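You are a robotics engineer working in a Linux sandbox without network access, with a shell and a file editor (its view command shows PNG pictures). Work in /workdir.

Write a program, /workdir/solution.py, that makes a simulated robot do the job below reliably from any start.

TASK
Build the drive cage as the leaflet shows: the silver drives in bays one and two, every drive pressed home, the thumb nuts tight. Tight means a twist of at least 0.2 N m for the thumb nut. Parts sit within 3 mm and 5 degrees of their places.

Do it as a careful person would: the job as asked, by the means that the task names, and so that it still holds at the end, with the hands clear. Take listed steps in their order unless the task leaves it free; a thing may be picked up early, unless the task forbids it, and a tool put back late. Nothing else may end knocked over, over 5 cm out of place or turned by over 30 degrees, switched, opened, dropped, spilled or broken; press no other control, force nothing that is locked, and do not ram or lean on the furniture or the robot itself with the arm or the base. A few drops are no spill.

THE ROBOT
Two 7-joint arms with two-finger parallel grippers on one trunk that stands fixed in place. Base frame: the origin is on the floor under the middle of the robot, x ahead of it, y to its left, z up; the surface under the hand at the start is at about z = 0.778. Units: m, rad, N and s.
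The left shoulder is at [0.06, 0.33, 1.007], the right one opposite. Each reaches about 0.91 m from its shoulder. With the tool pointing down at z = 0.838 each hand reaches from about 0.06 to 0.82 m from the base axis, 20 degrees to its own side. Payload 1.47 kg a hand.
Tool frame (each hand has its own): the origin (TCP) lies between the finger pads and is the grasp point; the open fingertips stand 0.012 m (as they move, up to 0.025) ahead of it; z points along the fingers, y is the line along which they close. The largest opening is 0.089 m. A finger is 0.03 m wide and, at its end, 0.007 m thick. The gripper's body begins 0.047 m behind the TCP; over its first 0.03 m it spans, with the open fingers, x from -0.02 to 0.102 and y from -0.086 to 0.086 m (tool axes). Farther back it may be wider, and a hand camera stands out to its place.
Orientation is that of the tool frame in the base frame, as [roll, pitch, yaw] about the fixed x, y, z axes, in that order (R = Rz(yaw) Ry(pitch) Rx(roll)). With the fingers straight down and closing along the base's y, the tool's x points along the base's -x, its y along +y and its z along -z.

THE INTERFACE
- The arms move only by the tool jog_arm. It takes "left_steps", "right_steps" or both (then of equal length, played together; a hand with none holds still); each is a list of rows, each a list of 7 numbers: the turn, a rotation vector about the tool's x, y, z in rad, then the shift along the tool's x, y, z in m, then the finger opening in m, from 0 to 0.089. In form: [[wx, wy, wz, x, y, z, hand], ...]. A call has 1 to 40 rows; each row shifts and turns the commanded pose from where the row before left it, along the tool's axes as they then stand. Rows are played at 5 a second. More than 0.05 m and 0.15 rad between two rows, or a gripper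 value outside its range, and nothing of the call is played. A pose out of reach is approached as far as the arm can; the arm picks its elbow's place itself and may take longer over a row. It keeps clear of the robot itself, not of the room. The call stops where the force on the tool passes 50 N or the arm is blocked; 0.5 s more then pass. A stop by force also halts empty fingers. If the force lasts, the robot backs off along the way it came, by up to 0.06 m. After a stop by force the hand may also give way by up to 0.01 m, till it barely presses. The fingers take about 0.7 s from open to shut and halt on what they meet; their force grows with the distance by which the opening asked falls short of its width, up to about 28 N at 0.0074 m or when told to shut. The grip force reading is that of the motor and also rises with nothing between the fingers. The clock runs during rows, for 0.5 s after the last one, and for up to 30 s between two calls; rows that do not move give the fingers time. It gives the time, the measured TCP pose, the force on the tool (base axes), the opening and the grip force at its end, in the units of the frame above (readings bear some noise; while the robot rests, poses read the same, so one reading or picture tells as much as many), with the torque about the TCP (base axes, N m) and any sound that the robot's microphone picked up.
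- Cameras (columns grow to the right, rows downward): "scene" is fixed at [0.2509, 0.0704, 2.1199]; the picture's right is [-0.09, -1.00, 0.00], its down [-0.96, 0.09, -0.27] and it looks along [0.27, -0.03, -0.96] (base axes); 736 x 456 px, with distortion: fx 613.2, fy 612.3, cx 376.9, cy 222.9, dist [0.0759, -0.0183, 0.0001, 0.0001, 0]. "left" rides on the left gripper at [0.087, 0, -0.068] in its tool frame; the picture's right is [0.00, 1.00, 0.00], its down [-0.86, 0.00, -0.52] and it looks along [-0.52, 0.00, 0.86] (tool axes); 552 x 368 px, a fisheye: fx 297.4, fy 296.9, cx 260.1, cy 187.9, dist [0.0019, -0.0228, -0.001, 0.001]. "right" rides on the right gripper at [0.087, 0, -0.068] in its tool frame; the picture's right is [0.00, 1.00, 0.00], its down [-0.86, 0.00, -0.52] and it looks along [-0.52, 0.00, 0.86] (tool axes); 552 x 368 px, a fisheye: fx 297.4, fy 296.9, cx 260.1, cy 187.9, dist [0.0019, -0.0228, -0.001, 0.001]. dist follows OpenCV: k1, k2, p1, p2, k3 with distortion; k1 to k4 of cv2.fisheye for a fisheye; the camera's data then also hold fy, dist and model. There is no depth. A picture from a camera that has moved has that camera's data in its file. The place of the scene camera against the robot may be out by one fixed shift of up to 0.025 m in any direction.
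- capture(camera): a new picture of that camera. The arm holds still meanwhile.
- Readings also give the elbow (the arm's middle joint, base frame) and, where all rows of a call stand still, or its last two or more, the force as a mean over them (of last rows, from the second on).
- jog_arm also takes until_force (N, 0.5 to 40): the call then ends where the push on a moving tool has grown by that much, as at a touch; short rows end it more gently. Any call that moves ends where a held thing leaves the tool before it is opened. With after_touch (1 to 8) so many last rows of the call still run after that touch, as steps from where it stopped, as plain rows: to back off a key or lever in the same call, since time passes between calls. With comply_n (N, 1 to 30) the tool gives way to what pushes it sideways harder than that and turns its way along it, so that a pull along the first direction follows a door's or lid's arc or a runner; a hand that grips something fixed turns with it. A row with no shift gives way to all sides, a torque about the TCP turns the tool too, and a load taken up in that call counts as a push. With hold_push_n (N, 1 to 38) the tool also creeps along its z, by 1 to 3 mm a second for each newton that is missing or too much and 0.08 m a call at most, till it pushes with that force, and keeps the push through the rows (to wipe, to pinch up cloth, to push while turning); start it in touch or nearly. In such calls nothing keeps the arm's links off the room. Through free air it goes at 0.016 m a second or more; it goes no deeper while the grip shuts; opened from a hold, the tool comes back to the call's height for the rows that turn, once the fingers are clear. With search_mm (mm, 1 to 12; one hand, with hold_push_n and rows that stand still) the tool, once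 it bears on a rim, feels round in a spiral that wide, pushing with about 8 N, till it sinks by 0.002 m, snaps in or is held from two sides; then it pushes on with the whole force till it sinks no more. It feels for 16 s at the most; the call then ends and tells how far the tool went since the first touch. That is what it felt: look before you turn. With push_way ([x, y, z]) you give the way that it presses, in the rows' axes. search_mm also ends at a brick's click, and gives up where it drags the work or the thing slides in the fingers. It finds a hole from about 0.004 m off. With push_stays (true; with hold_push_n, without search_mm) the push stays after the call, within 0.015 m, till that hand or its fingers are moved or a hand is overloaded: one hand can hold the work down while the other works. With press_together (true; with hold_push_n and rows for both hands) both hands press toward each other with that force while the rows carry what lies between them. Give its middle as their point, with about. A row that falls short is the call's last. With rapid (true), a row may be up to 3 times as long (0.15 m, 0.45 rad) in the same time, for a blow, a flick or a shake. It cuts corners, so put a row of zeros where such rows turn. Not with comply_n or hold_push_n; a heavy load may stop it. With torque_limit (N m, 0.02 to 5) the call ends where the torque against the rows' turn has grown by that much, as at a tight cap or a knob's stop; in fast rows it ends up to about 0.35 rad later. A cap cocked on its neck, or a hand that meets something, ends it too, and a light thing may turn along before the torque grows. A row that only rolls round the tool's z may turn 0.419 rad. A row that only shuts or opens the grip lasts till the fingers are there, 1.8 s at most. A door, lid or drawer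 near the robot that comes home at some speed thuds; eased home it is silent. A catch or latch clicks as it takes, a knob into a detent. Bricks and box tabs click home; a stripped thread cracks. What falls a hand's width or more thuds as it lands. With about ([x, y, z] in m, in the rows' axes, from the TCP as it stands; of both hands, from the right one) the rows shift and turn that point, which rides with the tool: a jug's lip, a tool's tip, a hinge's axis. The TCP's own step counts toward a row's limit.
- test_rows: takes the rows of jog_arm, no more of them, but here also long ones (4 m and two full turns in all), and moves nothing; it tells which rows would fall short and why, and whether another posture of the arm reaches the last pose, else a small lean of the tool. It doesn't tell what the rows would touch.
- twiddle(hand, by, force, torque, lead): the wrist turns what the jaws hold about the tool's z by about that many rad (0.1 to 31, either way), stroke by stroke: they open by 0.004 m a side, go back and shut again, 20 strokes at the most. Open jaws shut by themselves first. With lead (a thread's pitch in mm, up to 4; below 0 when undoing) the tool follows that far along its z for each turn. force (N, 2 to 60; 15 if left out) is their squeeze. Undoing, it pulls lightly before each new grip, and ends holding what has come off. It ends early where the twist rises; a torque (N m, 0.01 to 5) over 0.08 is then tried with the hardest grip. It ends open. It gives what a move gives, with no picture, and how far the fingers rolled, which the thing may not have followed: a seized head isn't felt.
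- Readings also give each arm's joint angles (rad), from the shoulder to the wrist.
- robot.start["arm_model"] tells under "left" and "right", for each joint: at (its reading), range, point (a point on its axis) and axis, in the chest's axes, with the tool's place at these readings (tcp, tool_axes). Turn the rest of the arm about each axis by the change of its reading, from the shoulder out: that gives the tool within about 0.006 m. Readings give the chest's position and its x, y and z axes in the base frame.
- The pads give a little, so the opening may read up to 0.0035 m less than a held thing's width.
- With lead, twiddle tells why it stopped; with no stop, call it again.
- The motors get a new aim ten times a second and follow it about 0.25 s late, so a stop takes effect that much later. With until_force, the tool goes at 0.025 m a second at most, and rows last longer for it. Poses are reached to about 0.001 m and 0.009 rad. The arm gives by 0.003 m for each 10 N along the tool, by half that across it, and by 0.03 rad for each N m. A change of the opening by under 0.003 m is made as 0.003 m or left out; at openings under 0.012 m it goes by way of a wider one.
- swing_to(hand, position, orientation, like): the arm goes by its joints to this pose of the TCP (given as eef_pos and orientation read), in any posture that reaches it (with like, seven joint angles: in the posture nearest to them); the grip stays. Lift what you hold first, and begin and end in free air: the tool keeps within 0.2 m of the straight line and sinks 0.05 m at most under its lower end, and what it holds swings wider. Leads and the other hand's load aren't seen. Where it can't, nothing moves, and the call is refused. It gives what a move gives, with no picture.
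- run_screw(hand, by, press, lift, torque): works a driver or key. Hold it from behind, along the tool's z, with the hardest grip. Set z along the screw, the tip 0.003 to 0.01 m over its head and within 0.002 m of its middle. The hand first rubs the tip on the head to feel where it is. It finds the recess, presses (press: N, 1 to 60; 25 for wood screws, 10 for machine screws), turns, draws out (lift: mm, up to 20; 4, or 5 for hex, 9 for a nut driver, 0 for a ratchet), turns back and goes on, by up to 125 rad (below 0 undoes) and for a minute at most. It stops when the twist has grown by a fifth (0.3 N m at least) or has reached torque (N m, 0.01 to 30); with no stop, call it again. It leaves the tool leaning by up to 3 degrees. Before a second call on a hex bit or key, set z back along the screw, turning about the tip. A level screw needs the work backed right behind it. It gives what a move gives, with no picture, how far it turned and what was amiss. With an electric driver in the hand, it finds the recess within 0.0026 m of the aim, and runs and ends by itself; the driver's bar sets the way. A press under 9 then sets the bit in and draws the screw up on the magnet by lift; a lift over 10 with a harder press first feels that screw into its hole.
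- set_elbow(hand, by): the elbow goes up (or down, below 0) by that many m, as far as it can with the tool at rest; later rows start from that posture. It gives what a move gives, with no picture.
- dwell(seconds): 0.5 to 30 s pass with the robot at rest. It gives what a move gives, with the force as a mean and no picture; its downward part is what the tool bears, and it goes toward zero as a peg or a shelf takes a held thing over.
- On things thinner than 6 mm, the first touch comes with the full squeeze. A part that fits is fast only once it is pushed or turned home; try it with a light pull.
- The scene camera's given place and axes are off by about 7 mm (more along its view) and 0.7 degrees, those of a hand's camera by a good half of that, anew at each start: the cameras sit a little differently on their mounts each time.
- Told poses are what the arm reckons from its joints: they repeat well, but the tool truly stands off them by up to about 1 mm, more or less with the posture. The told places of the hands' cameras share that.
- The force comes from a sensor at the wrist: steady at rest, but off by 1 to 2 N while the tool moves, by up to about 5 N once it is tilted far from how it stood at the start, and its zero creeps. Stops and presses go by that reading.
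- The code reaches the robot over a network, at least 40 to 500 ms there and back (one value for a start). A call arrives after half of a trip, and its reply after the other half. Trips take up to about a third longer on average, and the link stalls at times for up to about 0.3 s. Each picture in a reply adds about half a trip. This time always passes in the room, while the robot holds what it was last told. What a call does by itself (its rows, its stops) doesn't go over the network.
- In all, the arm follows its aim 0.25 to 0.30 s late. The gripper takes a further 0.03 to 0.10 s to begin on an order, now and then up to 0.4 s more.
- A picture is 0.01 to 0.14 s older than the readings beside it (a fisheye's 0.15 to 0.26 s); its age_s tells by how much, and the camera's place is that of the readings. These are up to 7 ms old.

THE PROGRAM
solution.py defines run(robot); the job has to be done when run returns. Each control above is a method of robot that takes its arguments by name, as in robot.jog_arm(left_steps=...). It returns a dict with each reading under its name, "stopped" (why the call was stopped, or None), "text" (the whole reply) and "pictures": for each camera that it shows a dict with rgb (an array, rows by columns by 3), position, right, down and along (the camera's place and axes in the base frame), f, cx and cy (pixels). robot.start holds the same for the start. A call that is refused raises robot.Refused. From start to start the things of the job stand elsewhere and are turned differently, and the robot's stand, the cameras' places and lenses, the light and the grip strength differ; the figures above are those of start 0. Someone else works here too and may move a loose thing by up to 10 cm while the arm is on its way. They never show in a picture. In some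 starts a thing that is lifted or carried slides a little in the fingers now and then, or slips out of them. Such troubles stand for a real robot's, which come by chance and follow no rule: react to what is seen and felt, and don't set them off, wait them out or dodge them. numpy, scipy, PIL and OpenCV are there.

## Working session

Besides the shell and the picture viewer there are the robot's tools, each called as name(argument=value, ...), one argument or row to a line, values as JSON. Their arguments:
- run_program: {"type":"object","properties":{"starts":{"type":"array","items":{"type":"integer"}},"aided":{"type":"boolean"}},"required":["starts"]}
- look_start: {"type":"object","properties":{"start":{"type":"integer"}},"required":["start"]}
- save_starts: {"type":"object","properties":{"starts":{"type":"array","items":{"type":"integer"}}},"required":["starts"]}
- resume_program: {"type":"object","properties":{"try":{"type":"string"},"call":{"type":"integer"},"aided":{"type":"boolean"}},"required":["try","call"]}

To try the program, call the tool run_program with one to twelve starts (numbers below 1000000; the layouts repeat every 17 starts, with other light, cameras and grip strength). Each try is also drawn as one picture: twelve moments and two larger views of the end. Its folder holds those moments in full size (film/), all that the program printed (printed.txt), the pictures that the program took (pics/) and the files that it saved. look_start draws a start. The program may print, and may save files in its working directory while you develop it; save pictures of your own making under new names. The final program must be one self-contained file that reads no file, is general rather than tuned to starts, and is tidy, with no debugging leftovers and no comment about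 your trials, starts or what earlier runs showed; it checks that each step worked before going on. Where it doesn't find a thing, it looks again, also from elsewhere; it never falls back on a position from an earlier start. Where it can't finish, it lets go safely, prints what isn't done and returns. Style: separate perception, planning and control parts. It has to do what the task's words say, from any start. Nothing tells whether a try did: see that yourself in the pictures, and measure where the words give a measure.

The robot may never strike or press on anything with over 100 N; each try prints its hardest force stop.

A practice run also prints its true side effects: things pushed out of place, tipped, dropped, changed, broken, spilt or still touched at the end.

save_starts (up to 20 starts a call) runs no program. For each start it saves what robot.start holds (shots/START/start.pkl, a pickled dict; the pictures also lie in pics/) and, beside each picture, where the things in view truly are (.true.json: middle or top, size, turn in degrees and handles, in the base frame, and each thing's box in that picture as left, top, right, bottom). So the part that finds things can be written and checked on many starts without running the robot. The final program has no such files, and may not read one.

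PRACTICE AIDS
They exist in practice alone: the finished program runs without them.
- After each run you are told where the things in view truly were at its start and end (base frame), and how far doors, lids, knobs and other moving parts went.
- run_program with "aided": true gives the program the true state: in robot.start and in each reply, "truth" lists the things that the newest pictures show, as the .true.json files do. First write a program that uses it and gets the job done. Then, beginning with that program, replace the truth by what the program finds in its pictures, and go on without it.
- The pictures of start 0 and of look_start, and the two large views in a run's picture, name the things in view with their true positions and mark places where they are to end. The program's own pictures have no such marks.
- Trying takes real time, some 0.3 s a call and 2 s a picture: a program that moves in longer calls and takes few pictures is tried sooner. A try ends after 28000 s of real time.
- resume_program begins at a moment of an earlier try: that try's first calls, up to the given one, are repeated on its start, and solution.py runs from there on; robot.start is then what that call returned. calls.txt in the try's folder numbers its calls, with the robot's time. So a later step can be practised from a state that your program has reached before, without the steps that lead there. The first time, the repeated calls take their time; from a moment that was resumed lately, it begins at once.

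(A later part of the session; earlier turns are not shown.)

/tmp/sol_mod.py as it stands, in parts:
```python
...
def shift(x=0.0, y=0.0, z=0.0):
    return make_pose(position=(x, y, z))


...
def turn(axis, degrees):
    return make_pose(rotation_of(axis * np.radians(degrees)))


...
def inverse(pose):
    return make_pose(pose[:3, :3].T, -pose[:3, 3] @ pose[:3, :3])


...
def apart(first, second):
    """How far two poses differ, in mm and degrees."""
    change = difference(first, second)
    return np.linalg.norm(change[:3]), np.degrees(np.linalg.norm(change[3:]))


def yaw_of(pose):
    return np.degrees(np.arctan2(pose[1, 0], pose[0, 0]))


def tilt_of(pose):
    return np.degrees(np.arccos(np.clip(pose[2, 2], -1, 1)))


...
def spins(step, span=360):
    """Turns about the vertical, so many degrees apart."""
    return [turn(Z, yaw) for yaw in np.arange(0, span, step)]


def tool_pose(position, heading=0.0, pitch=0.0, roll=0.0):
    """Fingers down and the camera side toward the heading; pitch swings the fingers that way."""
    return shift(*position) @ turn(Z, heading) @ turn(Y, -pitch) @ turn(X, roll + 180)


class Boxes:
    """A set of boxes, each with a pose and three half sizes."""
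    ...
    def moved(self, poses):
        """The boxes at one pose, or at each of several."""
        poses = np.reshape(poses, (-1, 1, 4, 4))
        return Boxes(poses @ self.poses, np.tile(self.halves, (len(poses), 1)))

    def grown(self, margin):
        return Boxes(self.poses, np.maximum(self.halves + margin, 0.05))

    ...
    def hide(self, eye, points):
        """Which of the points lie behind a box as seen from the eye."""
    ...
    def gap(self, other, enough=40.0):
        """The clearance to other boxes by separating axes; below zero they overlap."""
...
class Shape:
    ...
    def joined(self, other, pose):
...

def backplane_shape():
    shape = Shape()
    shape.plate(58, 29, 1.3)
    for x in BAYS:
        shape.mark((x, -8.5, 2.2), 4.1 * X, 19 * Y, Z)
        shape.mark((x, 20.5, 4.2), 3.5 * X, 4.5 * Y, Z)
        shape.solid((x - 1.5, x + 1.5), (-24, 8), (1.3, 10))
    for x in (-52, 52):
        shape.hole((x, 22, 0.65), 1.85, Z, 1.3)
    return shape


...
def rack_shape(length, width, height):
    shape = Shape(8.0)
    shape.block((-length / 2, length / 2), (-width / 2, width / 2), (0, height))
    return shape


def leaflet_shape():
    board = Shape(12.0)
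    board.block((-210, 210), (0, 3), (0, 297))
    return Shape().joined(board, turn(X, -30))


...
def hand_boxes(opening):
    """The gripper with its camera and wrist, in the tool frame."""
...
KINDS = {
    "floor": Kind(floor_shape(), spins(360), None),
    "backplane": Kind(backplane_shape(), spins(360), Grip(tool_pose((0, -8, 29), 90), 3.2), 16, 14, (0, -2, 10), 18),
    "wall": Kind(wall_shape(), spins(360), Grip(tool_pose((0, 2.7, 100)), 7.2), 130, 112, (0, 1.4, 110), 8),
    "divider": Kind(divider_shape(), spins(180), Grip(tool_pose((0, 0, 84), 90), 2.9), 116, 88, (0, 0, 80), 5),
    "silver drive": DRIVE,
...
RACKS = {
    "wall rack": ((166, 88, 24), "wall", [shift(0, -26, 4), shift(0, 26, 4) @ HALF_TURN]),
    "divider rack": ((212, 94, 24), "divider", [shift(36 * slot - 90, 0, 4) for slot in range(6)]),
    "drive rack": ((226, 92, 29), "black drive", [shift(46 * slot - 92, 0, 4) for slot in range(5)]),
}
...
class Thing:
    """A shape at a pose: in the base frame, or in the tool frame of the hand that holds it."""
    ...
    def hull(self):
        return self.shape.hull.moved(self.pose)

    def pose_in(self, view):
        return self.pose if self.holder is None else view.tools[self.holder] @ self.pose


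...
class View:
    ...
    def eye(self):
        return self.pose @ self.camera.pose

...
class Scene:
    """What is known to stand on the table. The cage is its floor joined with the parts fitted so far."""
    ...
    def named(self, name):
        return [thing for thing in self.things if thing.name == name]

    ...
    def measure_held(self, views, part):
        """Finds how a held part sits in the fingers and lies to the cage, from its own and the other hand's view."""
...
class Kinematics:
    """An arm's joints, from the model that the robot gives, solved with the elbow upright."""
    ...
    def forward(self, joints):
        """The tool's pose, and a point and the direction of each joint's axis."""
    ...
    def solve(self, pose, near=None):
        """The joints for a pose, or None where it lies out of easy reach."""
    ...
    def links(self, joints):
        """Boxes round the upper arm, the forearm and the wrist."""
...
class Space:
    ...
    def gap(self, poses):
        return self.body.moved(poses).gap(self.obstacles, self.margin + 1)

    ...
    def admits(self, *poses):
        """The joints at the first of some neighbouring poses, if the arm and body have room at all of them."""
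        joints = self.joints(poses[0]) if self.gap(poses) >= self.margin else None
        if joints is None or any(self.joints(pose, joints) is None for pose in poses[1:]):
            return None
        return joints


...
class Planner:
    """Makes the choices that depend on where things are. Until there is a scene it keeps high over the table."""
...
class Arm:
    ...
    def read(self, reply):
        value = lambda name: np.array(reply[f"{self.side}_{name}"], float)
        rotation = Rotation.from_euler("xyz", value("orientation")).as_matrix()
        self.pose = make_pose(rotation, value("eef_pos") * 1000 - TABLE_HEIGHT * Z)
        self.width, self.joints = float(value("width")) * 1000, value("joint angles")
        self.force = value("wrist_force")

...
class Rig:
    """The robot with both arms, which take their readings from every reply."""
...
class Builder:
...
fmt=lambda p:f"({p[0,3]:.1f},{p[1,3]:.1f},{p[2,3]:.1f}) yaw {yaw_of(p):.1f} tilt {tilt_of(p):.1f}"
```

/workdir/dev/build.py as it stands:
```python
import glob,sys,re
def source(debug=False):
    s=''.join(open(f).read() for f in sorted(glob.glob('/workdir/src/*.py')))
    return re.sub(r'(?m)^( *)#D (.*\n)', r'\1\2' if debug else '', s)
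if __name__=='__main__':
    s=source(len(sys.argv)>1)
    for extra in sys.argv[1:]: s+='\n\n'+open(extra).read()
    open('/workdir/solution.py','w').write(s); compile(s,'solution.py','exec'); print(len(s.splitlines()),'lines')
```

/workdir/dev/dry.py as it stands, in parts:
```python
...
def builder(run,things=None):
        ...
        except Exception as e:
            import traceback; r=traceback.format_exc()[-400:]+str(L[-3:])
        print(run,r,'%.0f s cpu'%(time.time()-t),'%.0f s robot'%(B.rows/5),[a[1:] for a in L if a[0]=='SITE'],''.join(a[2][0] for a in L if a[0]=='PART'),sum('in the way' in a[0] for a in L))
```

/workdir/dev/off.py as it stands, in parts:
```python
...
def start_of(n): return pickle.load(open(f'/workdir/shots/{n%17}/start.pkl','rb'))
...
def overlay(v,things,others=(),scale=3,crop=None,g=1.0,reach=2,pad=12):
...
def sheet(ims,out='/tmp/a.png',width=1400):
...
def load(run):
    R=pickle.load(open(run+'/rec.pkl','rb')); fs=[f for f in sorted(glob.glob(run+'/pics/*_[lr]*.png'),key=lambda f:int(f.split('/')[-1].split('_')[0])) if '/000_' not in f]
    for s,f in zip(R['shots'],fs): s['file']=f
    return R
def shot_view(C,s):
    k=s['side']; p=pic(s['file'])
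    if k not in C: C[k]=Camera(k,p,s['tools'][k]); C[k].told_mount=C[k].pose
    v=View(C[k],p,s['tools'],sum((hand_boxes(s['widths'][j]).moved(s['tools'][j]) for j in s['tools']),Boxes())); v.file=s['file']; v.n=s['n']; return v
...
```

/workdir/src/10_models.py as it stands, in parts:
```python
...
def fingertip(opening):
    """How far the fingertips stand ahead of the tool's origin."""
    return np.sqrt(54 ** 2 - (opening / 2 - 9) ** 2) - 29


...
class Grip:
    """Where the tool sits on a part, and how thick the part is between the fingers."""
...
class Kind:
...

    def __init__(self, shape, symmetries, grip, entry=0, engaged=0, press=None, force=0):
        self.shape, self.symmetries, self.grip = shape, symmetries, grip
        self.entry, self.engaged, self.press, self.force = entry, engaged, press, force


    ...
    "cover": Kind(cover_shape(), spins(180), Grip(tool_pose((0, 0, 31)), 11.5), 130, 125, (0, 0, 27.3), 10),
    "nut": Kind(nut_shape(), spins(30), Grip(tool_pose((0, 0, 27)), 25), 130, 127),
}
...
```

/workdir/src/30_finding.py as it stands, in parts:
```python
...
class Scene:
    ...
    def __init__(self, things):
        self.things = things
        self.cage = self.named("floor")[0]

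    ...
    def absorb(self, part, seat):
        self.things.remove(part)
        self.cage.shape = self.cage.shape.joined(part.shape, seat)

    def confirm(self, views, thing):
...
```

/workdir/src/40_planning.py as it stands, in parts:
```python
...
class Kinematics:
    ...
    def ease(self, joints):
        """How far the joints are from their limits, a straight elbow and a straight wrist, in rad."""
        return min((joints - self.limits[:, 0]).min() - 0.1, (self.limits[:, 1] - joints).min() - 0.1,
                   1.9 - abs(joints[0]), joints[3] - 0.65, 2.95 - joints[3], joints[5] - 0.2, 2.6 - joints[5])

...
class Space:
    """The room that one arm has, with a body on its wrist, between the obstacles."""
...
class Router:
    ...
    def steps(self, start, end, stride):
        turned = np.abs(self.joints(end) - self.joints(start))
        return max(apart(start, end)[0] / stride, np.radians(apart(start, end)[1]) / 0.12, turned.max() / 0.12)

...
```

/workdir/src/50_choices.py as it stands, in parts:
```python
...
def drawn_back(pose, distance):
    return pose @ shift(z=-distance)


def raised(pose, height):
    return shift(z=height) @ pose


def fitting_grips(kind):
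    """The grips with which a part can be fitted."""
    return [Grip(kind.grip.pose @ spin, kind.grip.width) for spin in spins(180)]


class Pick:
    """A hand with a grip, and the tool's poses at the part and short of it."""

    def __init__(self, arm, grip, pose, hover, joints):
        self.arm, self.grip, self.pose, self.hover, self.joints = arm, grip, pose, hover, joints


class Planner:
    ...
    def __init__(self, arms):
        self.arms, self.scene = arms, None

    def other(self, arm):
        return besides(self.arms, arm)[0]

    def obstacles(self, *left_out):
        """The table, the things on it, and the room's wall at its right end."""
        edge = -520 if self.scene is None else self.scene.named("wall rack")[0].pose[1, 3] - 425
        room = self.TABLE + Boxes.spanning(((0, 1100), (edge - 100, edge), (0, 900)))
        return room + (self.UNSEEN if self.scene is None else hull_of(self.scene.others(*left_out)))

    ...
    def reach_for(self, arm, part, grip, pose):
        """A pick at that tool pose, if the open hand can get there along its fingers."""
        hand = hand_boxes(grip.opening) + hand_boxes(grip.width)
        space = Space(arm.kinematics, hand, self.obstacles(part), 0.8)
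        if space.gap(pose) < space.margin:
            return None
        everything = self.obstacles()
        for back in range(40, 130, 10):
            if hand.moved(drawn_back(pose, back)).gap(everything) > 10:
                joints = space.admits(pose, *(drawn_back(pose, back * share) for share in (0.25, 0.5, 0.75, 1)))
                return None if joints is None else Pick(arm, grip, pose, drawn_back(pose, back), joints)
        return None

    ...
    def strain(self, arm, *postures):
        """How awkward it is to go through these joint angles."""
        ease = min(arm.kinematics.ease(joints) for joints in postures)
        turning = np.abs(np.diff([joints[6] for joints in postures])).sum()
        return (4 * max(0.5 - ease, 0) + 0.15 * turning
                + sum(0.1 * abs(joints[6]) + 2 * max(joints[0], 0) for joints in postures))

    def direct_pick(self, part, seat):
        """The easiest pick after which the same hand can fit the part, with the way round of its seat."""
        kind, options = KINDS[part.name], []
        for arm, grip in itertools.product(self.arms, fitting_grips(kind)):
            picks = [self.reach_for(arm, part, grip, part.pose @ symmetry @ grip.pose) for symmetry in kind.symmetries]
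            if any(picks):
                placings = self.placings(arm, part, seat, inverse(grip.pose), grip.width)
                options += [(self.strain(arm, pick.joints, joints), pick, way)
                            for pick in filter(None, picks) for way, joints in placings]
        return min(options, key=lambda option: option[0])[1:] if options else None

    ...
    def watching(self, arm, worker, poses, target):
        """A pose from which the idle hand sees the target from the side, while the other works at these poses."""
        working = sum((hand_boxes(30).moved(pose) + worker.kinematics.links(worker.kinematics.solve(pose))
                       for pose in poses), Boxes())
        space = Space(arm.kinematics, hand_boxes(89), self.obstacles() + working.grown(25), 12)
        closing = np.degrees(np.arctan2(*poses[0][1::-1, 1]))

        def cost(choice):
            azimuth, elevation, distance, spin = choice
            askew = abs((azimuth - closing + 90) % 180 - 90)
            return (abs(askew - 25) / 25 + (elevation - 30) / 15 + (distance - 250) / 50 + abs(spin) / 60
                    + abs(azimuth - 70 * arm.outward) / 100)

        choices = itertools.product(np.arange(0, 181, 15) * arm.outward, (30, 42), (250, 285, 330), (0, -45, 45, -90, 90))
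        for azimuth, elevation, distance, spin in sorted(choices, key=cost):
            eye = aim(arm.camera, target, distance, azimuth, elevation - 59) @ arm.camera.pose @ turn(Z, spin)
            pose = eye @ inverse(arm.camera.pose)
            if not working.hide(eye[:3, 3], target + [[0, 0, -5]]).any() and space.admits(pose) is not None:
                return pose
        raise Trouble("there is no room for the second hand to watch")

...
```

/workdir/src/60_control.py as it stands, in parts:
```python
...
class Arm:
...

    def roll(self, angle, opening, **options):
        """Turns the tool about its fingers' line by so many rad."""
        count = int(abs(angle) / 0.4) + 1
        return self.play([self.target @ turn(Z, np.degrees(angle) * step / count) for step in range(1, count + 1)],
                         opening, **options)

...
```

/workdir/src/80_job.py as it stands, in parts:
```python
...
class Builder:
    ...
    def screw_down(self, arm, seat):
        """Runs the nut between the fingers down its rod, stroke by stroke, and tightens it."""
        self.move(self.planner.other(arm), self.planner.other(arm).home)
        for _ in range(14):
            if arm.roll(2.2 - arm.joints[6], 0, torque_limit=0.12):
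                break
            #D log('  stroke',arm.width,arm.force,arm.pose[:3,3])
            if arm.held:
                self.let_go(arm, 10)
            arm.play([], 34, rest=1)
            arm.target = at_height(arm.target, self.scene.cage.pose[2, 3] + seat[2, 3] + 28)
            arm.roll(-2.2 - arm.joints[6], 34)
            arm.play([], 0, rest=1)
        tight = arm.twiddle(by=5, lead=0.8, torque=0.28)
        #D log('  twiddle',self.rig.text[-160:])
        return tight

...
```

```bash
cd /workdir; python3 - <<'E'
p='src/50_choices.py'; s=open(p).read()
s=s.replace('''        working = sum((hand_boxes(30).moved(pose) + worker.kinematics.links(worker.kinematics.solve(pose))
                       for pose in poses), Boxes())
''','''        working = hand_boxes(30).moved(poses)
        for pose in poses:
            working += worker.kinematics.links(worker.kinematics.solve(pose))
''')
s=s.replace('''            if not working.hide(eye[:3, 3], target + [[0, 0, -5]]).any() and space.admits(pose) is not None:''','''            if not hand_boxes(30).moved(poses[0]).hide(eye[:3, 3], target[None]).any() and space.admits(pose) is not None:''')
open(p,'w').write(s)
import sys; sys.path.insert(0,'dev')
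from dry import *
for run in ('runs/025_start14','runs/025_start3'):
    B=builder(run); P=B.planner; bp=B.scene.named('backplane')[0]; print(fmt(bp.pose),fmt(B.scene.named('leaflet')[0].pose))
    for a in B.arms:
        for g in fitting_grips(KINDS['backplane']):
            p=bp.pose@g.pose; j=a.kinematics.solve(p)
            print(a.side,fmt(p),j,[(t.name,round(x,1)) for t in B.scene.things for x in [hand_boxes(15).moved(p).gap(t.hull())] if x<12], j is not None and a.kinematics.links(j).gap(P.obstacles()), a.kinematics.solve(raised(p,40)) is not None)
E
```

```text
(700.6,0.4,10.0) yaw -99.9 tilt 0.0 (779.5,123.7,0.0) yaw -91.3 tilt 0.0
left (692.8,1.8,39.0) yaw -9.9 tilt 180.0 [0.48 1.12 0.   0.74 0.   1.28 0.31] [('backplane', np.float64(1.0))] 40.0 False
left (692.8,1.8,39.0) yaw 170.1 tilt 180.0 [ 0.48  1.12  0.    0.74  0.    1.28 -2.84] [('backplane', np.float64(1.0))] 40.0 False
right (692.8,1.8,39.0) yaw -9.9 tilt 180.0 [ 0.48  1.14  0.    0.71 -0.    1.3   0.66] [('backplane', np.float64(1.0))] 40.0 False
right (692.8,1.8,39.0) yaw 170.1 tilt 180.0 [ 0.48  1.14  0.    0.71 -0.    1.29 -2.49] [('backplane', np.float64(1.0))] 40.0 False
(755.0,-40.3,10.0) yaw -90.0 tilt 0.0 (808.3,20.3,0.0) yaw -90.5 tilt 0.0
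left (747.0,-40.3,39.0) yaw 0.0 tilt 180.0 None [('backplane', np.float64(1.0)), ('leaflet', np.float64(5.9))] False False
left (747.0,-40.3,39.0) yaw -180.0 tilt 180.0 None [('backplane', np.float64(1.0))] False False
right (747.0,-40.3,39.0) yaw 0.0 tilt 180.0 None [('backplane', np.float64(1.0)), ('leaflet', np.float64(5.9))] False False
right (747.0,-40.3,39.0) yaw -180.0 tilt 180.0 None [('backplane', np.float64(1.0))] False False
```

```bash
cd /workdir; python3 - <<'E'
import sys; sys.path.insert(0,'dev')
from off import *
for n in (0,3,16):
  K=Kinematics(start_of(n),'right'); out=[]
  for q4 in (0.3,0.4,0.5,0.6,0.7,0.8,1.0):
    q=np.array([0,1.0,0,q4,0,1.3,0]); T,P,A=K.forward(q); q[5]+=np.arctan2(T[0,2],-T[2,2]); T,P,A=K.forward(q)
    if abs(T[0,2])>0.01: q[5]-=2*np.arctan2(T[0,2],-T[2,2])/2; T,P,A=K.forward(q)
    out.append(round(np.linalg.norm((P[5]-P[1])[[0,2]]),1))
  print(n,out,P[[0,1,3,5,6]].round(0).tolist(),T[:3,3],T[:3,2])
E
```

```text
0 [np.float64(648.0), np.float64(648.8), np.float64(648.0), np.float64(645.6), np.float64(641.6), np.float64(636.0), np.float64(620.0)] [[60.0, -330.0, 229.0], [60.0, -330.0, 229.0], [335.0, -330.0, 343.0], [679.0, -330.0, 271.0], [755.0, -330.0, 174.0]] [ 754.82 -330.11   24.23] [-0. -0. -1.]
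3 [np.float64(648.0), np.float64(648.8), np.float64(648.0), np.float64(645.6), np.float64(641.6), np.float64(636.0), np.float64(620.0)] [[60.0, -330.0, 229.0], [60.0, -330.0, 229.0], [335.0, -330.0, 343.0], [679.0, -330.0, 271.0], [755.0, -330.0, 174.0]] [ 754.6  -330.04   24.29] [ 0. -0. -1.]
16 [np.float64(648.1), np.float64(648.9), np.float64(648.1), np.float64(645.6), np.float64(641.6), np.float64(636.0), np.float64(620.1)] [[60.0, -330.0, 229.0], [60.0, -330.0, 229.0], [335.0, -330.0, 343.0], [679.0, -330.0, 271.0], [755.0, -330.0, 174.0]] [ 754.5  -329.92   24.04] [-0. -0. -1.]
```

```bash
cd /workdir; python3 - <<'E'
p='src/50_choices.py'; s=open(p).read()
old=s[s.index("def fitting_grips"):s.index("class Pick")]
s=s.replace(old,'''def fitting_grips(kind):
    """The grips with which a part can be fitted: either way round, and leaning where that is allowed."""
    tips = shift(z=fingertip(kind.grip.width))
    return [Grip(raised(kind.grip.pose @ spin @ tips @ turn(Y, lean) @ inverse(tips), 15 * abs(np.sin(np.radians(lean)))),
                 kind.grip.width) for lean in kind.leans for spin in spins(180)]


''')
s=s.replace('''                joints = space.admits(pose, *(drawn_back(pose, back * share) for share in (0.25, 0.5, 0.75, 1)))
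''','''                way = [drawn_back(pose, back * share) for share in (0, 0.25, 0.5, 0.75, 1)]
                joints = space.admits(*way) if space.joints(raised(pose, 40)) is not None else None
''')
s=s.replace('''                options += [(self.strain(arm, pick.joints, joints), pick, way)''','''                options += [(self.strain(arm, pick.joints, joints) + (180 - tilt_of(grip.pose)) / 15, pick, way)''')
open(p,'w').write(s)
p='src/10_models.py'; s=open(p).read()
s=s.replace('''press=None, force=0):
        self.shape, self.symmetries, self.grip = shape, symmetries, grip
''','''press=None, force=0, leans=(0, -15, 15, -28, 28)):
        self.shape, self.symmetries, self.grip, self.leans = shape, symmetries, grip, leans
''')
s=s.replace("25), 130, 127),","25), 130, 127, leans=(0,)),")
open(p,'w').write(s)
p='src/80_job.py'; s=open(p).read()
s=s.replace("arm.roll(2.2 - arm.joints[6], 0, torque_limit=0.12)","arm.roll(2.2, 0, torque_limit=0.12)").replace("arm.roll(-2.2 - arm.joints[6], 34)","arm.roll(-2.2, 34)")
open(p,'w').write(s)
p='src/60_control.py'; s=open(p).read()
s=s.replace('''    def roll(self, angle, opening, **options):
        """Turns the tool about its fingers' line by so many rad."""
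''','''    def roll(self, end, opening, **options):
        """Turns the tool about its fingers' line, till the wrist stands so many rad clockwise from its middle."""
        tool, _, axes = self.kinematics.forward(self.joints)
        angle = end - self.joints[6] * np.sign(axes[6] @ tool[:3, 2])
''')
open(p,'w').write(s)
E
sed -i "s/r=traceback.format_exc()\[-400:\]+str(L\[-3:\])/r=str(e)+str([a for a in L if a[0]=='PART'][-1:])+traceback.format_exc().splitlines()[-4]/" dev/dry.py; python3 dev/dry.py '*' 2>&1 | cut -c1-250
```

```text
runs/024_start1 ok 12 s cpu 658 s robot [('(381.3,-0.8,0.0) yaw -97.8 tilt 0.0', '->', '(381.3,-0.8,0.0) yaw -97.8 tilt 0.0')] lrrlllllllllllrrlrr 2
runs/025_start11 (np.float64(3.067406439613307), np.float64(8.57054955088815))[('PART', 'wall', 'right', '(606.5,-244.6,104.0) yaw -90.0 tilt 180.0')]  File "/workdir/dev/dry.py", line 17, in play 2 s cpu 69 s robot [('(393.5,-64.6,0.0) yaw 176.7 til
runs/025_start13 ok 12 s cpu 664 s robot [('(375.4,-50.1,-0.0) yaw -60.1 tilt 0.0', '->', '(420.0,-15.0,0.0) yaw -90.0 tilt 0.0')] lrrlllllllllllrlrrr 2
runs/025_start14 (np.float64(6.208735701047603), np.float64(8.576049710810466))[('PART', 'wall', 'right', '(657.1,-194.7,104.0) yaw -90.0 tilt 180.0')]  File "/workdir/dev/dry.py", line 17, in play 2 s cpu 74 s robot [('(543.5,28.3,-0.0) yaw 107.6 ti
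runs/025_start3 (np.float64(6.214341492615204), np.float64(8.548721773371119))[('PART', 'wall', 'right', '(706.4,-244.8,104.0) yaw -90.0 tilt 180.0')]  File "/workdir/dev/dry.py", line 17, in play 2 s cpu 79 s robot [('(612.0,-55.8,0.0) yaw 90.8 tilt
runs/025_start5 (np.float64(7.365538439819167), np.float64(8.578707106652818))[('PART', 'wall', 'right', '(703.0,-94.9,104.0) yaw -90.0 tilt 180.0')]  File "/workdir/dev/dry.py", line 17, in play 3 s cpu 110 s robot [('(446.2,100.5,0.0) yaw 170.8 til
runs/025_start6 the left hand finds no free way[('PART', 'nut', 'left', '(310.5,-328.8,27.0) yaw -61.8 tilt 180.0')]    ~~~~~~~~~^^^^^^^^^^^^^^^^^^^^^^^^^^^^^^^^^^^^ 13 s cpu 667 s robot [('(389.5,59.6,-0.0) yaw 96.3 tilt 0.0', '->', '(420.0,45.0,0.0
runs/025_start8 (np.float64(6.385628449207502), np.float64(8.514754268584333))[('PART', 'wall', 'right', '(652.9,-194.8,104.0) yaw -90.1 tilt 180.0')]  File "/workdir/dev/dry.py", line 17, in play 3 s cpu 104 s robot [('(488.4,25.4,-0.0) yaw -71.1 ti
```

```bash
cd /workdir; python3 - <<'E'
p='src/40_planning.py'; s=open(p).read()
s=s.replace('''        return max(apart(start, end)[0] / stride, np.radians(apart(start, end)[1]) / 0.12, turned.max() / 0.12)''','''        angle = max(np.radians(apart(start, end)[1]), turned.max(), turned[[0, 4, 6]].sum())
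        return max(apart(start, end)[0] / stride, angle / 0.135)''')
open(p,'w').write(s)
p='src/50_choices.py'; s=open(p).read()
s=s.replace('''        self.arms, self.scene = arms, None
''','''        self.arms, self.scene = arms, None
        self.at_home = {arm: hand_boxes(89).moved(arm.home) + arm.kinematics.links(arm.kinematics.solve(arm.home))
                        for arm in arms}
''')
s=s.replace("space = Space(arm.kinematics, hand, self.obstacles(part), 0.8)","space = Space(arm.kinematics, hand, self.obstacles(part) + self.at_home[self.other(arm)].grown(25), 0.8)")
open(p,'w').write(s)
E
python3 dev/dry.py '*' 2>&1 | cut -c1-250
```

```text
runs/024_start1 ok 10 s cpu 673 s robot [('(381.3,-0.8,0.0) yaw -97.8 tilt 0.0', '->', '(381.3,-0.8,0.0) yaw -97.8 tilt 0.0')] lrrlllllllllllrrlrr 2
runs/025_start11 ok 12 s cpu 695 s robot [('(393.5,-64.6,0.0) yaw 176.7 tilt 0.0', '->', '(330.0,0.0,0.0) yaw -90.0 tilt 0.0')] rrrlllllllllllrrrrr 2
runs/025_start13 ok 11 s cpu 682 s robot [('(375.4,-50.1,-0.0) yaw -60.1 tilt 0.0', '->', '(420.0,-15.0,0.0) yaw -90.0 tilt 0.0')] lrrlllllllllllrlrrr 2
runs/025_start14 ok 11 s cpu 724 s robot [('(543.5,28.3,-0.0) yaw 107.6 tilt 0.0', '->', '(360.0,30.0,0.0) yaw -90.0 tilt 0.0')] rrrlllllllllllrrrrr 2
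runs/025_start3 ok 12 s cpu 703 s robot [('(612.0,-55.8,0.0) yaw 90.8 tilt 0.0', '->', '(420.0,0.0,0.0) yaw -90.0 tilt 0.0')] rrrlllllllllllrrrrr 4
runs/025_start5 ok 11 s cpu 713 s robot [('(446.2,100.5,0.0) yaw 170.8 tilt 0.0', '->', '(360.0,135.0,0.0) yaw -90.0 tilt 0.0')] lrrlllllllllllllrrr 3
runs/025_start6 cannot unpack non-iterable NoneType object[('PART', 'nut', 'right', '(429.2,-269.9,27.0) yaw -1.2 tilt 180.0')]  File "/tmp/sol_mod.py", line 1589, in fit 10 s cpu 672 s robot [('(389.5,59.6,-0.0) yaw 96.3 tilt 0.0', '->', '(420.0,45.
runs/025_start8 ok 12 s cpu 703 s robot [('(488.4,25.4,-0.0) yaw -71.1 tilt 0.0', '->', '(330.0,30.0,0.0) yaw -90.0 tilt 0.0')] lrrllllllllllllrrrr 3
```

```bash
cd /workdir; python3 - <<'E'
import sys; sys.path.insert(0,'dev')
from off import *
K=Kinematics(start_of(6),'right'); K.ease=lambda j:1
for p in [(283,-234,27),(310,-329,27),(310,-329,67),(310,-329,150),(234,-88,27),(250,-330,27),(220,-330,27),(250,-330,150)]:
    j=K.solve(tool_pose(p)); print(p,j, K.links(j).gap(Planner.TABLE))
E
```

```text
(283, -234, 27) [ 0.41 -0.49  0.    3.03 -0.    0.6   0.41] 40.0
(310, -329, 27) [ 0.   -0.45  0.    3.   -0.    0.59  0.  ] 40.0
(310, -329, 67) [ 0.   -0.61  0.    2.96 -0.    0.79  0.  ] 40.0
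(310, -329, 150) [ 0.   -0.78  0.    2.8  -0.    1.13  0.  ] 40.0
(234, -88, 27) [ 0.95 -0.25  0.    2.85 -0.    0.55  0.95] 40.0
(250, -330, 27) [-0.   -0.83  0.    3.2  -0.    0.77  0.  ] 40.0
(220, -330, 27) [-0.   -1.14  0.    3.3  -0.    0.98 -0.  ] 40.0
(250, -330, 150) [-0.   -1.1   0.    2.93 -0.    1.31  0.  ] 40.0
```

```bash
cd /workdir; sed -i 's/joints\[3\] - 0.65, 2.95 - joints\[3\], /joints[3] - 0.65, /' src/40_planning.py; python3 dev/dry.py 6 | cut -c1-200; cat > dev/rec.py <<'E'
import pickle as _pickle, time as _time, os as _os
np.set_printoptions(precision=1,suppress=True,linewidth=200)
LOG=open('log.txt','w'); REC={'shots':[]}; NCALL=[0]; NOW=[0]; T0=_time.time(); BUILDER=[]
def log(*a): print(f'[{NCALL[0]} {NOW[0]:.0f}s]',*[np.array2string(x,precision=2) if isinstance(x,np.ndarray) and np.abs(x).max()<1 and len(x)==2 else x for x in a],file=LOG,flush=True)
def fmt(p): return f'({p[0,3]:.1f},{p[1,3]:.1f},{p[2,3]:.1f}) yaw {yaw_of(p):.1f} tilt {tilt_of(p):.1f}'
_call=Rig.call
def call(self,name,**a):
    NCALL[0]+=1
    r=_call(self,name,**a); NOW[0]=r.get('t',NOW[0]); self.reply=r
    for l in r['text'].splitlines():
        if 'heard' in l: log('    ',l[:80])
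    if r.get('stopped') and 'as much as was asked' not in r['stopped']: log('     STOP',r['stopped'][:110])
    if name=='capture':
        B=BUILDER[-1] if BUILDER else None
        REC['shots'].append(dict(n=NCALL[0],side=a['camera'],tools={k:m.pose for k,m in self.arms.items()},widths={k:m.width for k,m in self.arms.items()},joints={k:m.joints for k,m in self.arms.items()},mounts={k:m.camera and m.camera.pose for k,m in self.arms.items()},truth=r.get('truth'),
            things=B and B.scene and [(t.name,t.pose,t.holder) for t in B.scene.things],fitted=B and B.scene and list(getattr(B.scene,'fitted',[]))))
        _pickle.dump(REC,open('rec.pkl','wb'))
    return r
Rig.call=call
_init=Builder.__init__
def init(self,robot): _init(self,robot); BUILDER.append(self)
Builder.__init__=init
_run=run
def run(robot):
    log('env',_os.cpu_count(),_os.environ.get('OMP_NUM_THREADS'),_os.environ.get('OPENBLAS_NUM_THREADS'))
    try: _run(robot)
    except Exception:
        import traceback; log(traceback.format_exc()); print('EXC',traceback.format_exc().splitlines()[-1])
    log('real %.0f cpu %.0f'%(_time.time()-T0,_time.process_time()))
E
python3 - <<'E'
p='/workdir/src/30_finding.py'; s=open(p).read()
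s=s.replace("        self.things = things\n        self.cage","        self.things, self.fitted = things, []\n        self.cage").replace("        self.things.remove(part)\n","        self.things.remove(part)\n        self.fitted.append((part.name, seat))\n")
open(p,'w').write(s)
E
python3 dev/build.py dev/rec.py
```

```text
runs/025_start6 ok 11 s cpu 712 s robot [('(389.5,59.6,-0.0) yaw 96.3 tilt 0.0', '->', '(420.0,45.0,0.0) yaw -90.0 tilt 0.0')] lrrlllllllllllrlrrr 2
1657 lines
```

run_program(
  starts=[13],
  aided=true,
)

```text
start 13: the program ran to its end; ended at 242 s after 108 calls; force stops 0; side effects: dc wall1 is still touched; picture: runs/026_start13/film.png
truly, at the start (base frame, m): cage floor middle [0.375, -0.051, 0.843], turned -60.0 degrees; backplane middle [0.657, 0.013, 0.793], turned -100.0 degrees; grooved wall middle [0.604, -0.195, 0.837], turned -90.0 degrees; grooved wall middle [0.656, -0.195, 0.837], turned 90.0 degrees; divider middle [0.49, 0.335, 0.822], turned -90.0 degrees; divider middle [0.49, 0.299, 0.822], turned -90.0 degrees; divider middle [0.49, 0.263, 0.822], turned -90.0 degrees; divider middle [0.49, 0.227, 0.822], turned -90.0 degrees; divider middle [0.49, 0.191, 0.822], turned -90.0 degrees; divider middle [0.49, 0.155, 0.822], turned -90.0 degrees; cage cover middle [0.538, -0.474, 0.792], turned -73.0 degrees; flash drive middle [0.615, 0.199, 0.832], turned -90.0 degrees; flash drive middle [0.615, 0.337, 0.832], turned -90.0 degrees; disk drive middle [0.615, 0.153, 0.832], turned -90.0 degrees; disk drive middle [0.615, 0.245, 0.832], turned -90.0 degrees; disk drive middle [0.615, 0.291, 0.832], turned -90.0 degrees
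truly, at the end (base frame, m): cage floor middle [0.422, -0.015, 0.843], turned -90.0 degrees; backplane middle [0.422, -0.015, 0.793], turned -91.0 degrees; grooved wall middle [0.465, -0.017, 0.967], turned 90.0 degrees; grooved wall middle [0.656, -0.195, 0.837], turned 90.0 degrees; divider middle [0.49, 0.335, 0.822], turned -90.0 degrees; divider middle [0.49, 0.299, 0.822], turned -90.0 degrees; divider middle [0.49, 0.263, 0.822], turned -90.0 degrees; divider middle [0.49, 0.227, 0.822], turned -90.0 degrees; divider middle [0.49, 0.191, 0.822], turned -90.0 degrees; divider middle [0.49, 0.155, 0.822], turned -90.0 degrees; cage cover middle [0.538, -0.474, 0.792], turned -73.0 degrees; flash drive middle [0.615, 0.199, 0.832], turned -90.0 degrees; flash drive middle [0.615, 0.337, 0.832], turned -90.0 degrees; disk drive middle [0.615, 0.153, 0.832], turned -90.0 degrees; disk drive middle [0.615, 0.245, 0.832], turned -90.0 degrees; disk drive middle [0.615, 0.291, 0.832], turned -90.0 degrees
EXC <run_path>.Trouble: the wall does not go in
```

```bash
cd /workdir; L=runs/026_start13/log.txt; head -1 $L; sed -n '/SITE/,$p' $L | cut -c1-210 | grep -v "^ *\(File\|\^\|~\)" | head -70; tail -1 $L
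```

```text
[0 0s] env 2 1 1
[41 94s] SITE (375.3,-50.1,0.0) yaw -60.1 tilt 0.0 -> (420.0,-15.0,0.0) yaw -90.0 tilt 0.0
[42 116s]   move right (444.6,-86.4,167.0) yaw 62.4 tilt 180.0 8 rows 9.0s err 0.9 [ 0.5 -0.   0.1  2.1  0.   1.  -0.5]
[43 116s]   confirm floor 0.74 270 [ 0.5 -0.9 -0.2 -0.   0.1  0. ]
[45 121s]   grip floor 4.8 [ 0.2 -0.2  0.3]
[47 126s]   move right (462.0,-81.0,130.7) yaw 32.5 tilt 180.0 8 rows 2.6s err 0.8 [ 0.5  0.1  0.1  2.1 -0.   0.9 -0. ]
[50 132s] PART backplane left (648.7,15.3,39.0) yaw -10.1 tilt 180.0
[51 139s]   move right (484.1,-131.7,135.1) yaw -60.0 tilt 151.0 25 rows 2.7s err 0.5 [ 0.3  0.2 -0.1  2.   0.5  1.2  1. ]
[52 139s]   confirm floor 0.76 277 [-0.6  2.   0.3  0.   0.  -0.4]
[53 144s]   move left (648.7,15.3,79.0) yaw -10.1 tilt 180.0 18 rows 2.3s err 1.3 [ 0.4  0.8  0.2  1.2 -0.1  1.2  0.4]
[54 144s]   confirm backplane 0.56 158 [-0.4  0.2 -0.6  0.   0.  -0. ]
[56 148s]   grip backplane 3.2 [0.  0.3 2.3]
[58 157s]   move left (413.9,-14.4,67.3) yaw -0.4 tilt 180.0 30 rows 7.5s err 0.5 [ 0.5  0.2  0.3  2.1 -0.1  0.8  0.8]
[60 157s]   held [0.55 0.67] [ 0.2 -0.3 -1.2 -1.1  0.3 -0.1] [ 0.1 -0.2 -0.7 -0.   0.1  0. ] [ 0.1 -0.   0.5 -0.1  0.1 -0.1]
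[60 157s]   line up [-0.4  0.1 17.2 -0.4  1.1 -0.2]
[63 160s]   held [0.53 0.7 ] [-0.1  0.2  0.2  0.6 -0.3  0.1] [-0.  -0.1 -0.1 -0.  -0.  -0. ] [ 0.3  0.1  0.6 -0.1  0.  -0. ]
[63 160s]   line up [-0.1  1.  -0.3  0.3 -0.6  0.3]
[65 163s]   lower backplane 12.8 [-0.3  0.2 -0.4] None
[66 164s]   lower2 backplane 9.8 [-0.4  0.6  0.7] []
[70 168s]   seat 0.63 274 [-0.5  0.7 -0.1 -0.4 -0.3 -0.2]
[73 173s]   touch -0.0 [-0.5  0.5  0.5] []
[74 176s]   press -0.8 [-5.4  5.6 17.2] []
[75 178s] PART wall right (606.5,-194.3,104.0) yaw -89.9 tilt 180.0
[77 191s]   move left (328.7,38.3,234.1) yaw 150.0 tilt 151.0 50 rows 7.2s err 0.8 [ 0.9 -0.6 -0.   2.6 -0.3  0.7 -2.6]
[78 191s]   confirm floor 0.58 403 [-0.4  0.8 -0.5 -0.   0.   0.1]
[79 196s]   move right (606.5,-194.3,154.0) yaw -89.9 tilt 180.0 17 rows 2.5s err 1.5 [ 0.4  0.3 -0.2  1.7  0.1  1.1  1.8]
[80 196s]   confirm wall 0.71 103 [ 0.2  0.4 -0.4  0.  -0.  -0.2]
[82 200s]   grip wall 7.1000000000000005 [-0.1  0.   0. ]
[85 216s]   move right (461.8,-14.7,251.0) yaw 89.7 tilt 179.9 57 rows 14.5s err 0.9 [ 0.4  0.1  0.2  1.7 -0.   1.3 -0.9]
[87 216s]   held [0.58 0.65] [ 0.5  0.4 -0.   0.3 -0.1 -0. ] [ 1.9 -0.8  0.5  0.  -0.  -0.1] [-0.5 -1.8 -1.2  0.1  0.1  0. ]
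[87 216s]   line up [-1.1 -1.1 17.8 -0.6 -0.1  0.2]
[90 218s]   held [0.59 0.68] [ 0.3  0.8  0.3  0.4 -0.1  0. ] [-0.2 -0.1 -0.1  0.   0.  -0. ] [-0.3 -1.6 -1.1  0.1  0.   0. ]
[90 218s]   line up [ 0.7 -0.   0.9 -0.3 -0.1  0.3]
[92 223s]   lower wall 119.6 [ 0.  -0.4  0.6] stopped in row 10 (right hand)
[95 225s]   held [0.58 0.66] [ 0.1  0.6  0.2  0.3 -0.1 -0.1] [ 0.4  0.1  0.1  0.  -0.  -0. ] [-0.4 -1.7 -1.1  0.1  0.   0. ]
[95 225s]   line up [-0.2  0.1 -0.8 -0.3  0.2  0.2]
[97 229s]   lower wall 118.7 [-0.2  0.   0.1] stopped in row 11 (right hand)
[100 231s]   held [0.58 0.67] [ 0.2  0.3 -0.1  0.2 -0.1  0.1] [-0.3  0.  -0.1 -0.   0.1  0. ] [-0.3 -1.7 -1.1  0.1  0.   0. ]
[100 231s]   line up [ 0.6  0.4 -0.4  0.1 -0.  -0.3]
[102 235s]   lower wall 129.9 [ 0.  -0.1  0.1] stopped in row 5 (right hand):
[105 236s]   held [0.59 0.68] [-0.   0.3 -0.1  0.1  0.  -0.1] [ 0.2  0.2  0.1 -0.  -0.   0.1] [-0.5 -1.8 -1.   0.1 -0.  -0. ]
[105 236s]   line up [ 0.4  0.3  0.  -0.1  0.3  0.1]
[107 240s]   lower wall 129.5 [-0.6  0.2  0.2] stopped in row 6 (right hand):
[108 242s] Traceback (most recent call last):
    try: _run(robot)
    Builder(robot).build()
    self.fit(name, seat)
    raise Trouble(f"the {name} does not go in")
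<run_path>.Trouble: the wall does not go in

[108 242s] real 226 cpu 22
[108 242s] real 226 cpu 22
```

```bash
cd /workdir; cat >> dev/off.py <<'E'
def shape_of(n): return rack_shape(*RACKS[n][0]) if n in RACKS else leaflet_shape() if n=='leaflet' else KINDS[n].shape
def state(R,*ns):
    """views at these call numbers and the scene as believed before the first"""
    S=[s for s in R['shots'] if s['n'] in ns]; C={}; V=[shot_view(C,s) for s in S]
    for k in C: C[k].pose=S[0]['mounts'][k]
    sc=Scene([Thing(n,shape_of(n),p,h) for n,p,h in S[0]['things']])
    for n,seat in S[0]['fitted']: sc.cage.shape=sc.cage.shape.joined(shape_of(n),seat)
    return V,sc,S
def held_of(sc): return next(t for t in sc.things if t.holder)
def truth_of(S,name): return [(np.array(t['centre'])*1e3-778*Z,t['yaw'],t['tilt']) for s in S[:1] for t in s['truth'] or [] if name in t['name']]
E
cat > /tmp/t.py <<'E'
import sys; sys.path.insert(0,'dev')
from off import *
R=load('runs/026_start13')
for ns in ((89,90),(99,100),(104,105)):
    V,sc,S=state(R,*ns); h=held_of(sc); sc.measure_held(V,h)
    print(fmt(h.pose_in(V[0])),fmt(sc.cage.pose),truth_of(S,'wall')[:1],truth_of(S,'floor'))
sheet([overlay(v,[h,sc.cage],scale=3,crop=c) for v,c in zip(V,([180,60,370,300],[150,60,400,300]))])
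E
python3 /tmp/t.py
```

```text
  held [0.59 0.68] [ 0.32  0.82  0.34  0.42 -0.13  0.01] [-0.16 -0.07 -0.07  0.02  0.   -0.04] [-0.27 -1.58 -1.07  0.1   0.04  0.04]
(462.9,-16.8,134.3) yaw 89.9 tilt 0.3 (421.5,-15.8,-0.6) yaw -90.4 tilt 0.1 [(array([464., -17., 190.]), 90.0, 1)] [(array([422., -15.,  65.]), -90.0, 0)]
  held [0.58 0.67] [ 0.23  0.26 -0.11  0.17 -0.1   0.1 ] [-0.3   0.01 -0.09 -0.03  0.06  0.02] [-0.29 -1.67 -1.14  0.1   0.03  0.02]
(463.3,-17.0,133.1) yaw 89.3 tilt 0.1 (421.6,-15.9,-0.6) yaw -90.4 tilt 0.1 [(array([464., -17., 189.]), 89.0, 1)] [(array([422., -15.,  65.]), -90.0, 0)]
  held [0.59 0.68] [-0.05  0.29 -0.1   0.12  0.01 -0.08] [ 0.2   0.17  0.09 -0.   -0.01  0.09] [-0.49 -1.77 -1.03  0.09 -0.   -0.01]
(463.3,-17.6,133.6) yaw 89.8 tilt 0.3 (421.8,-16.1,-0.5) yaw -90.4 tilt 0.1 [(array([464., -17., 189.]), 90.0, 1)] [(array([422., -15.,  65.]), -90.0, 0)]
```

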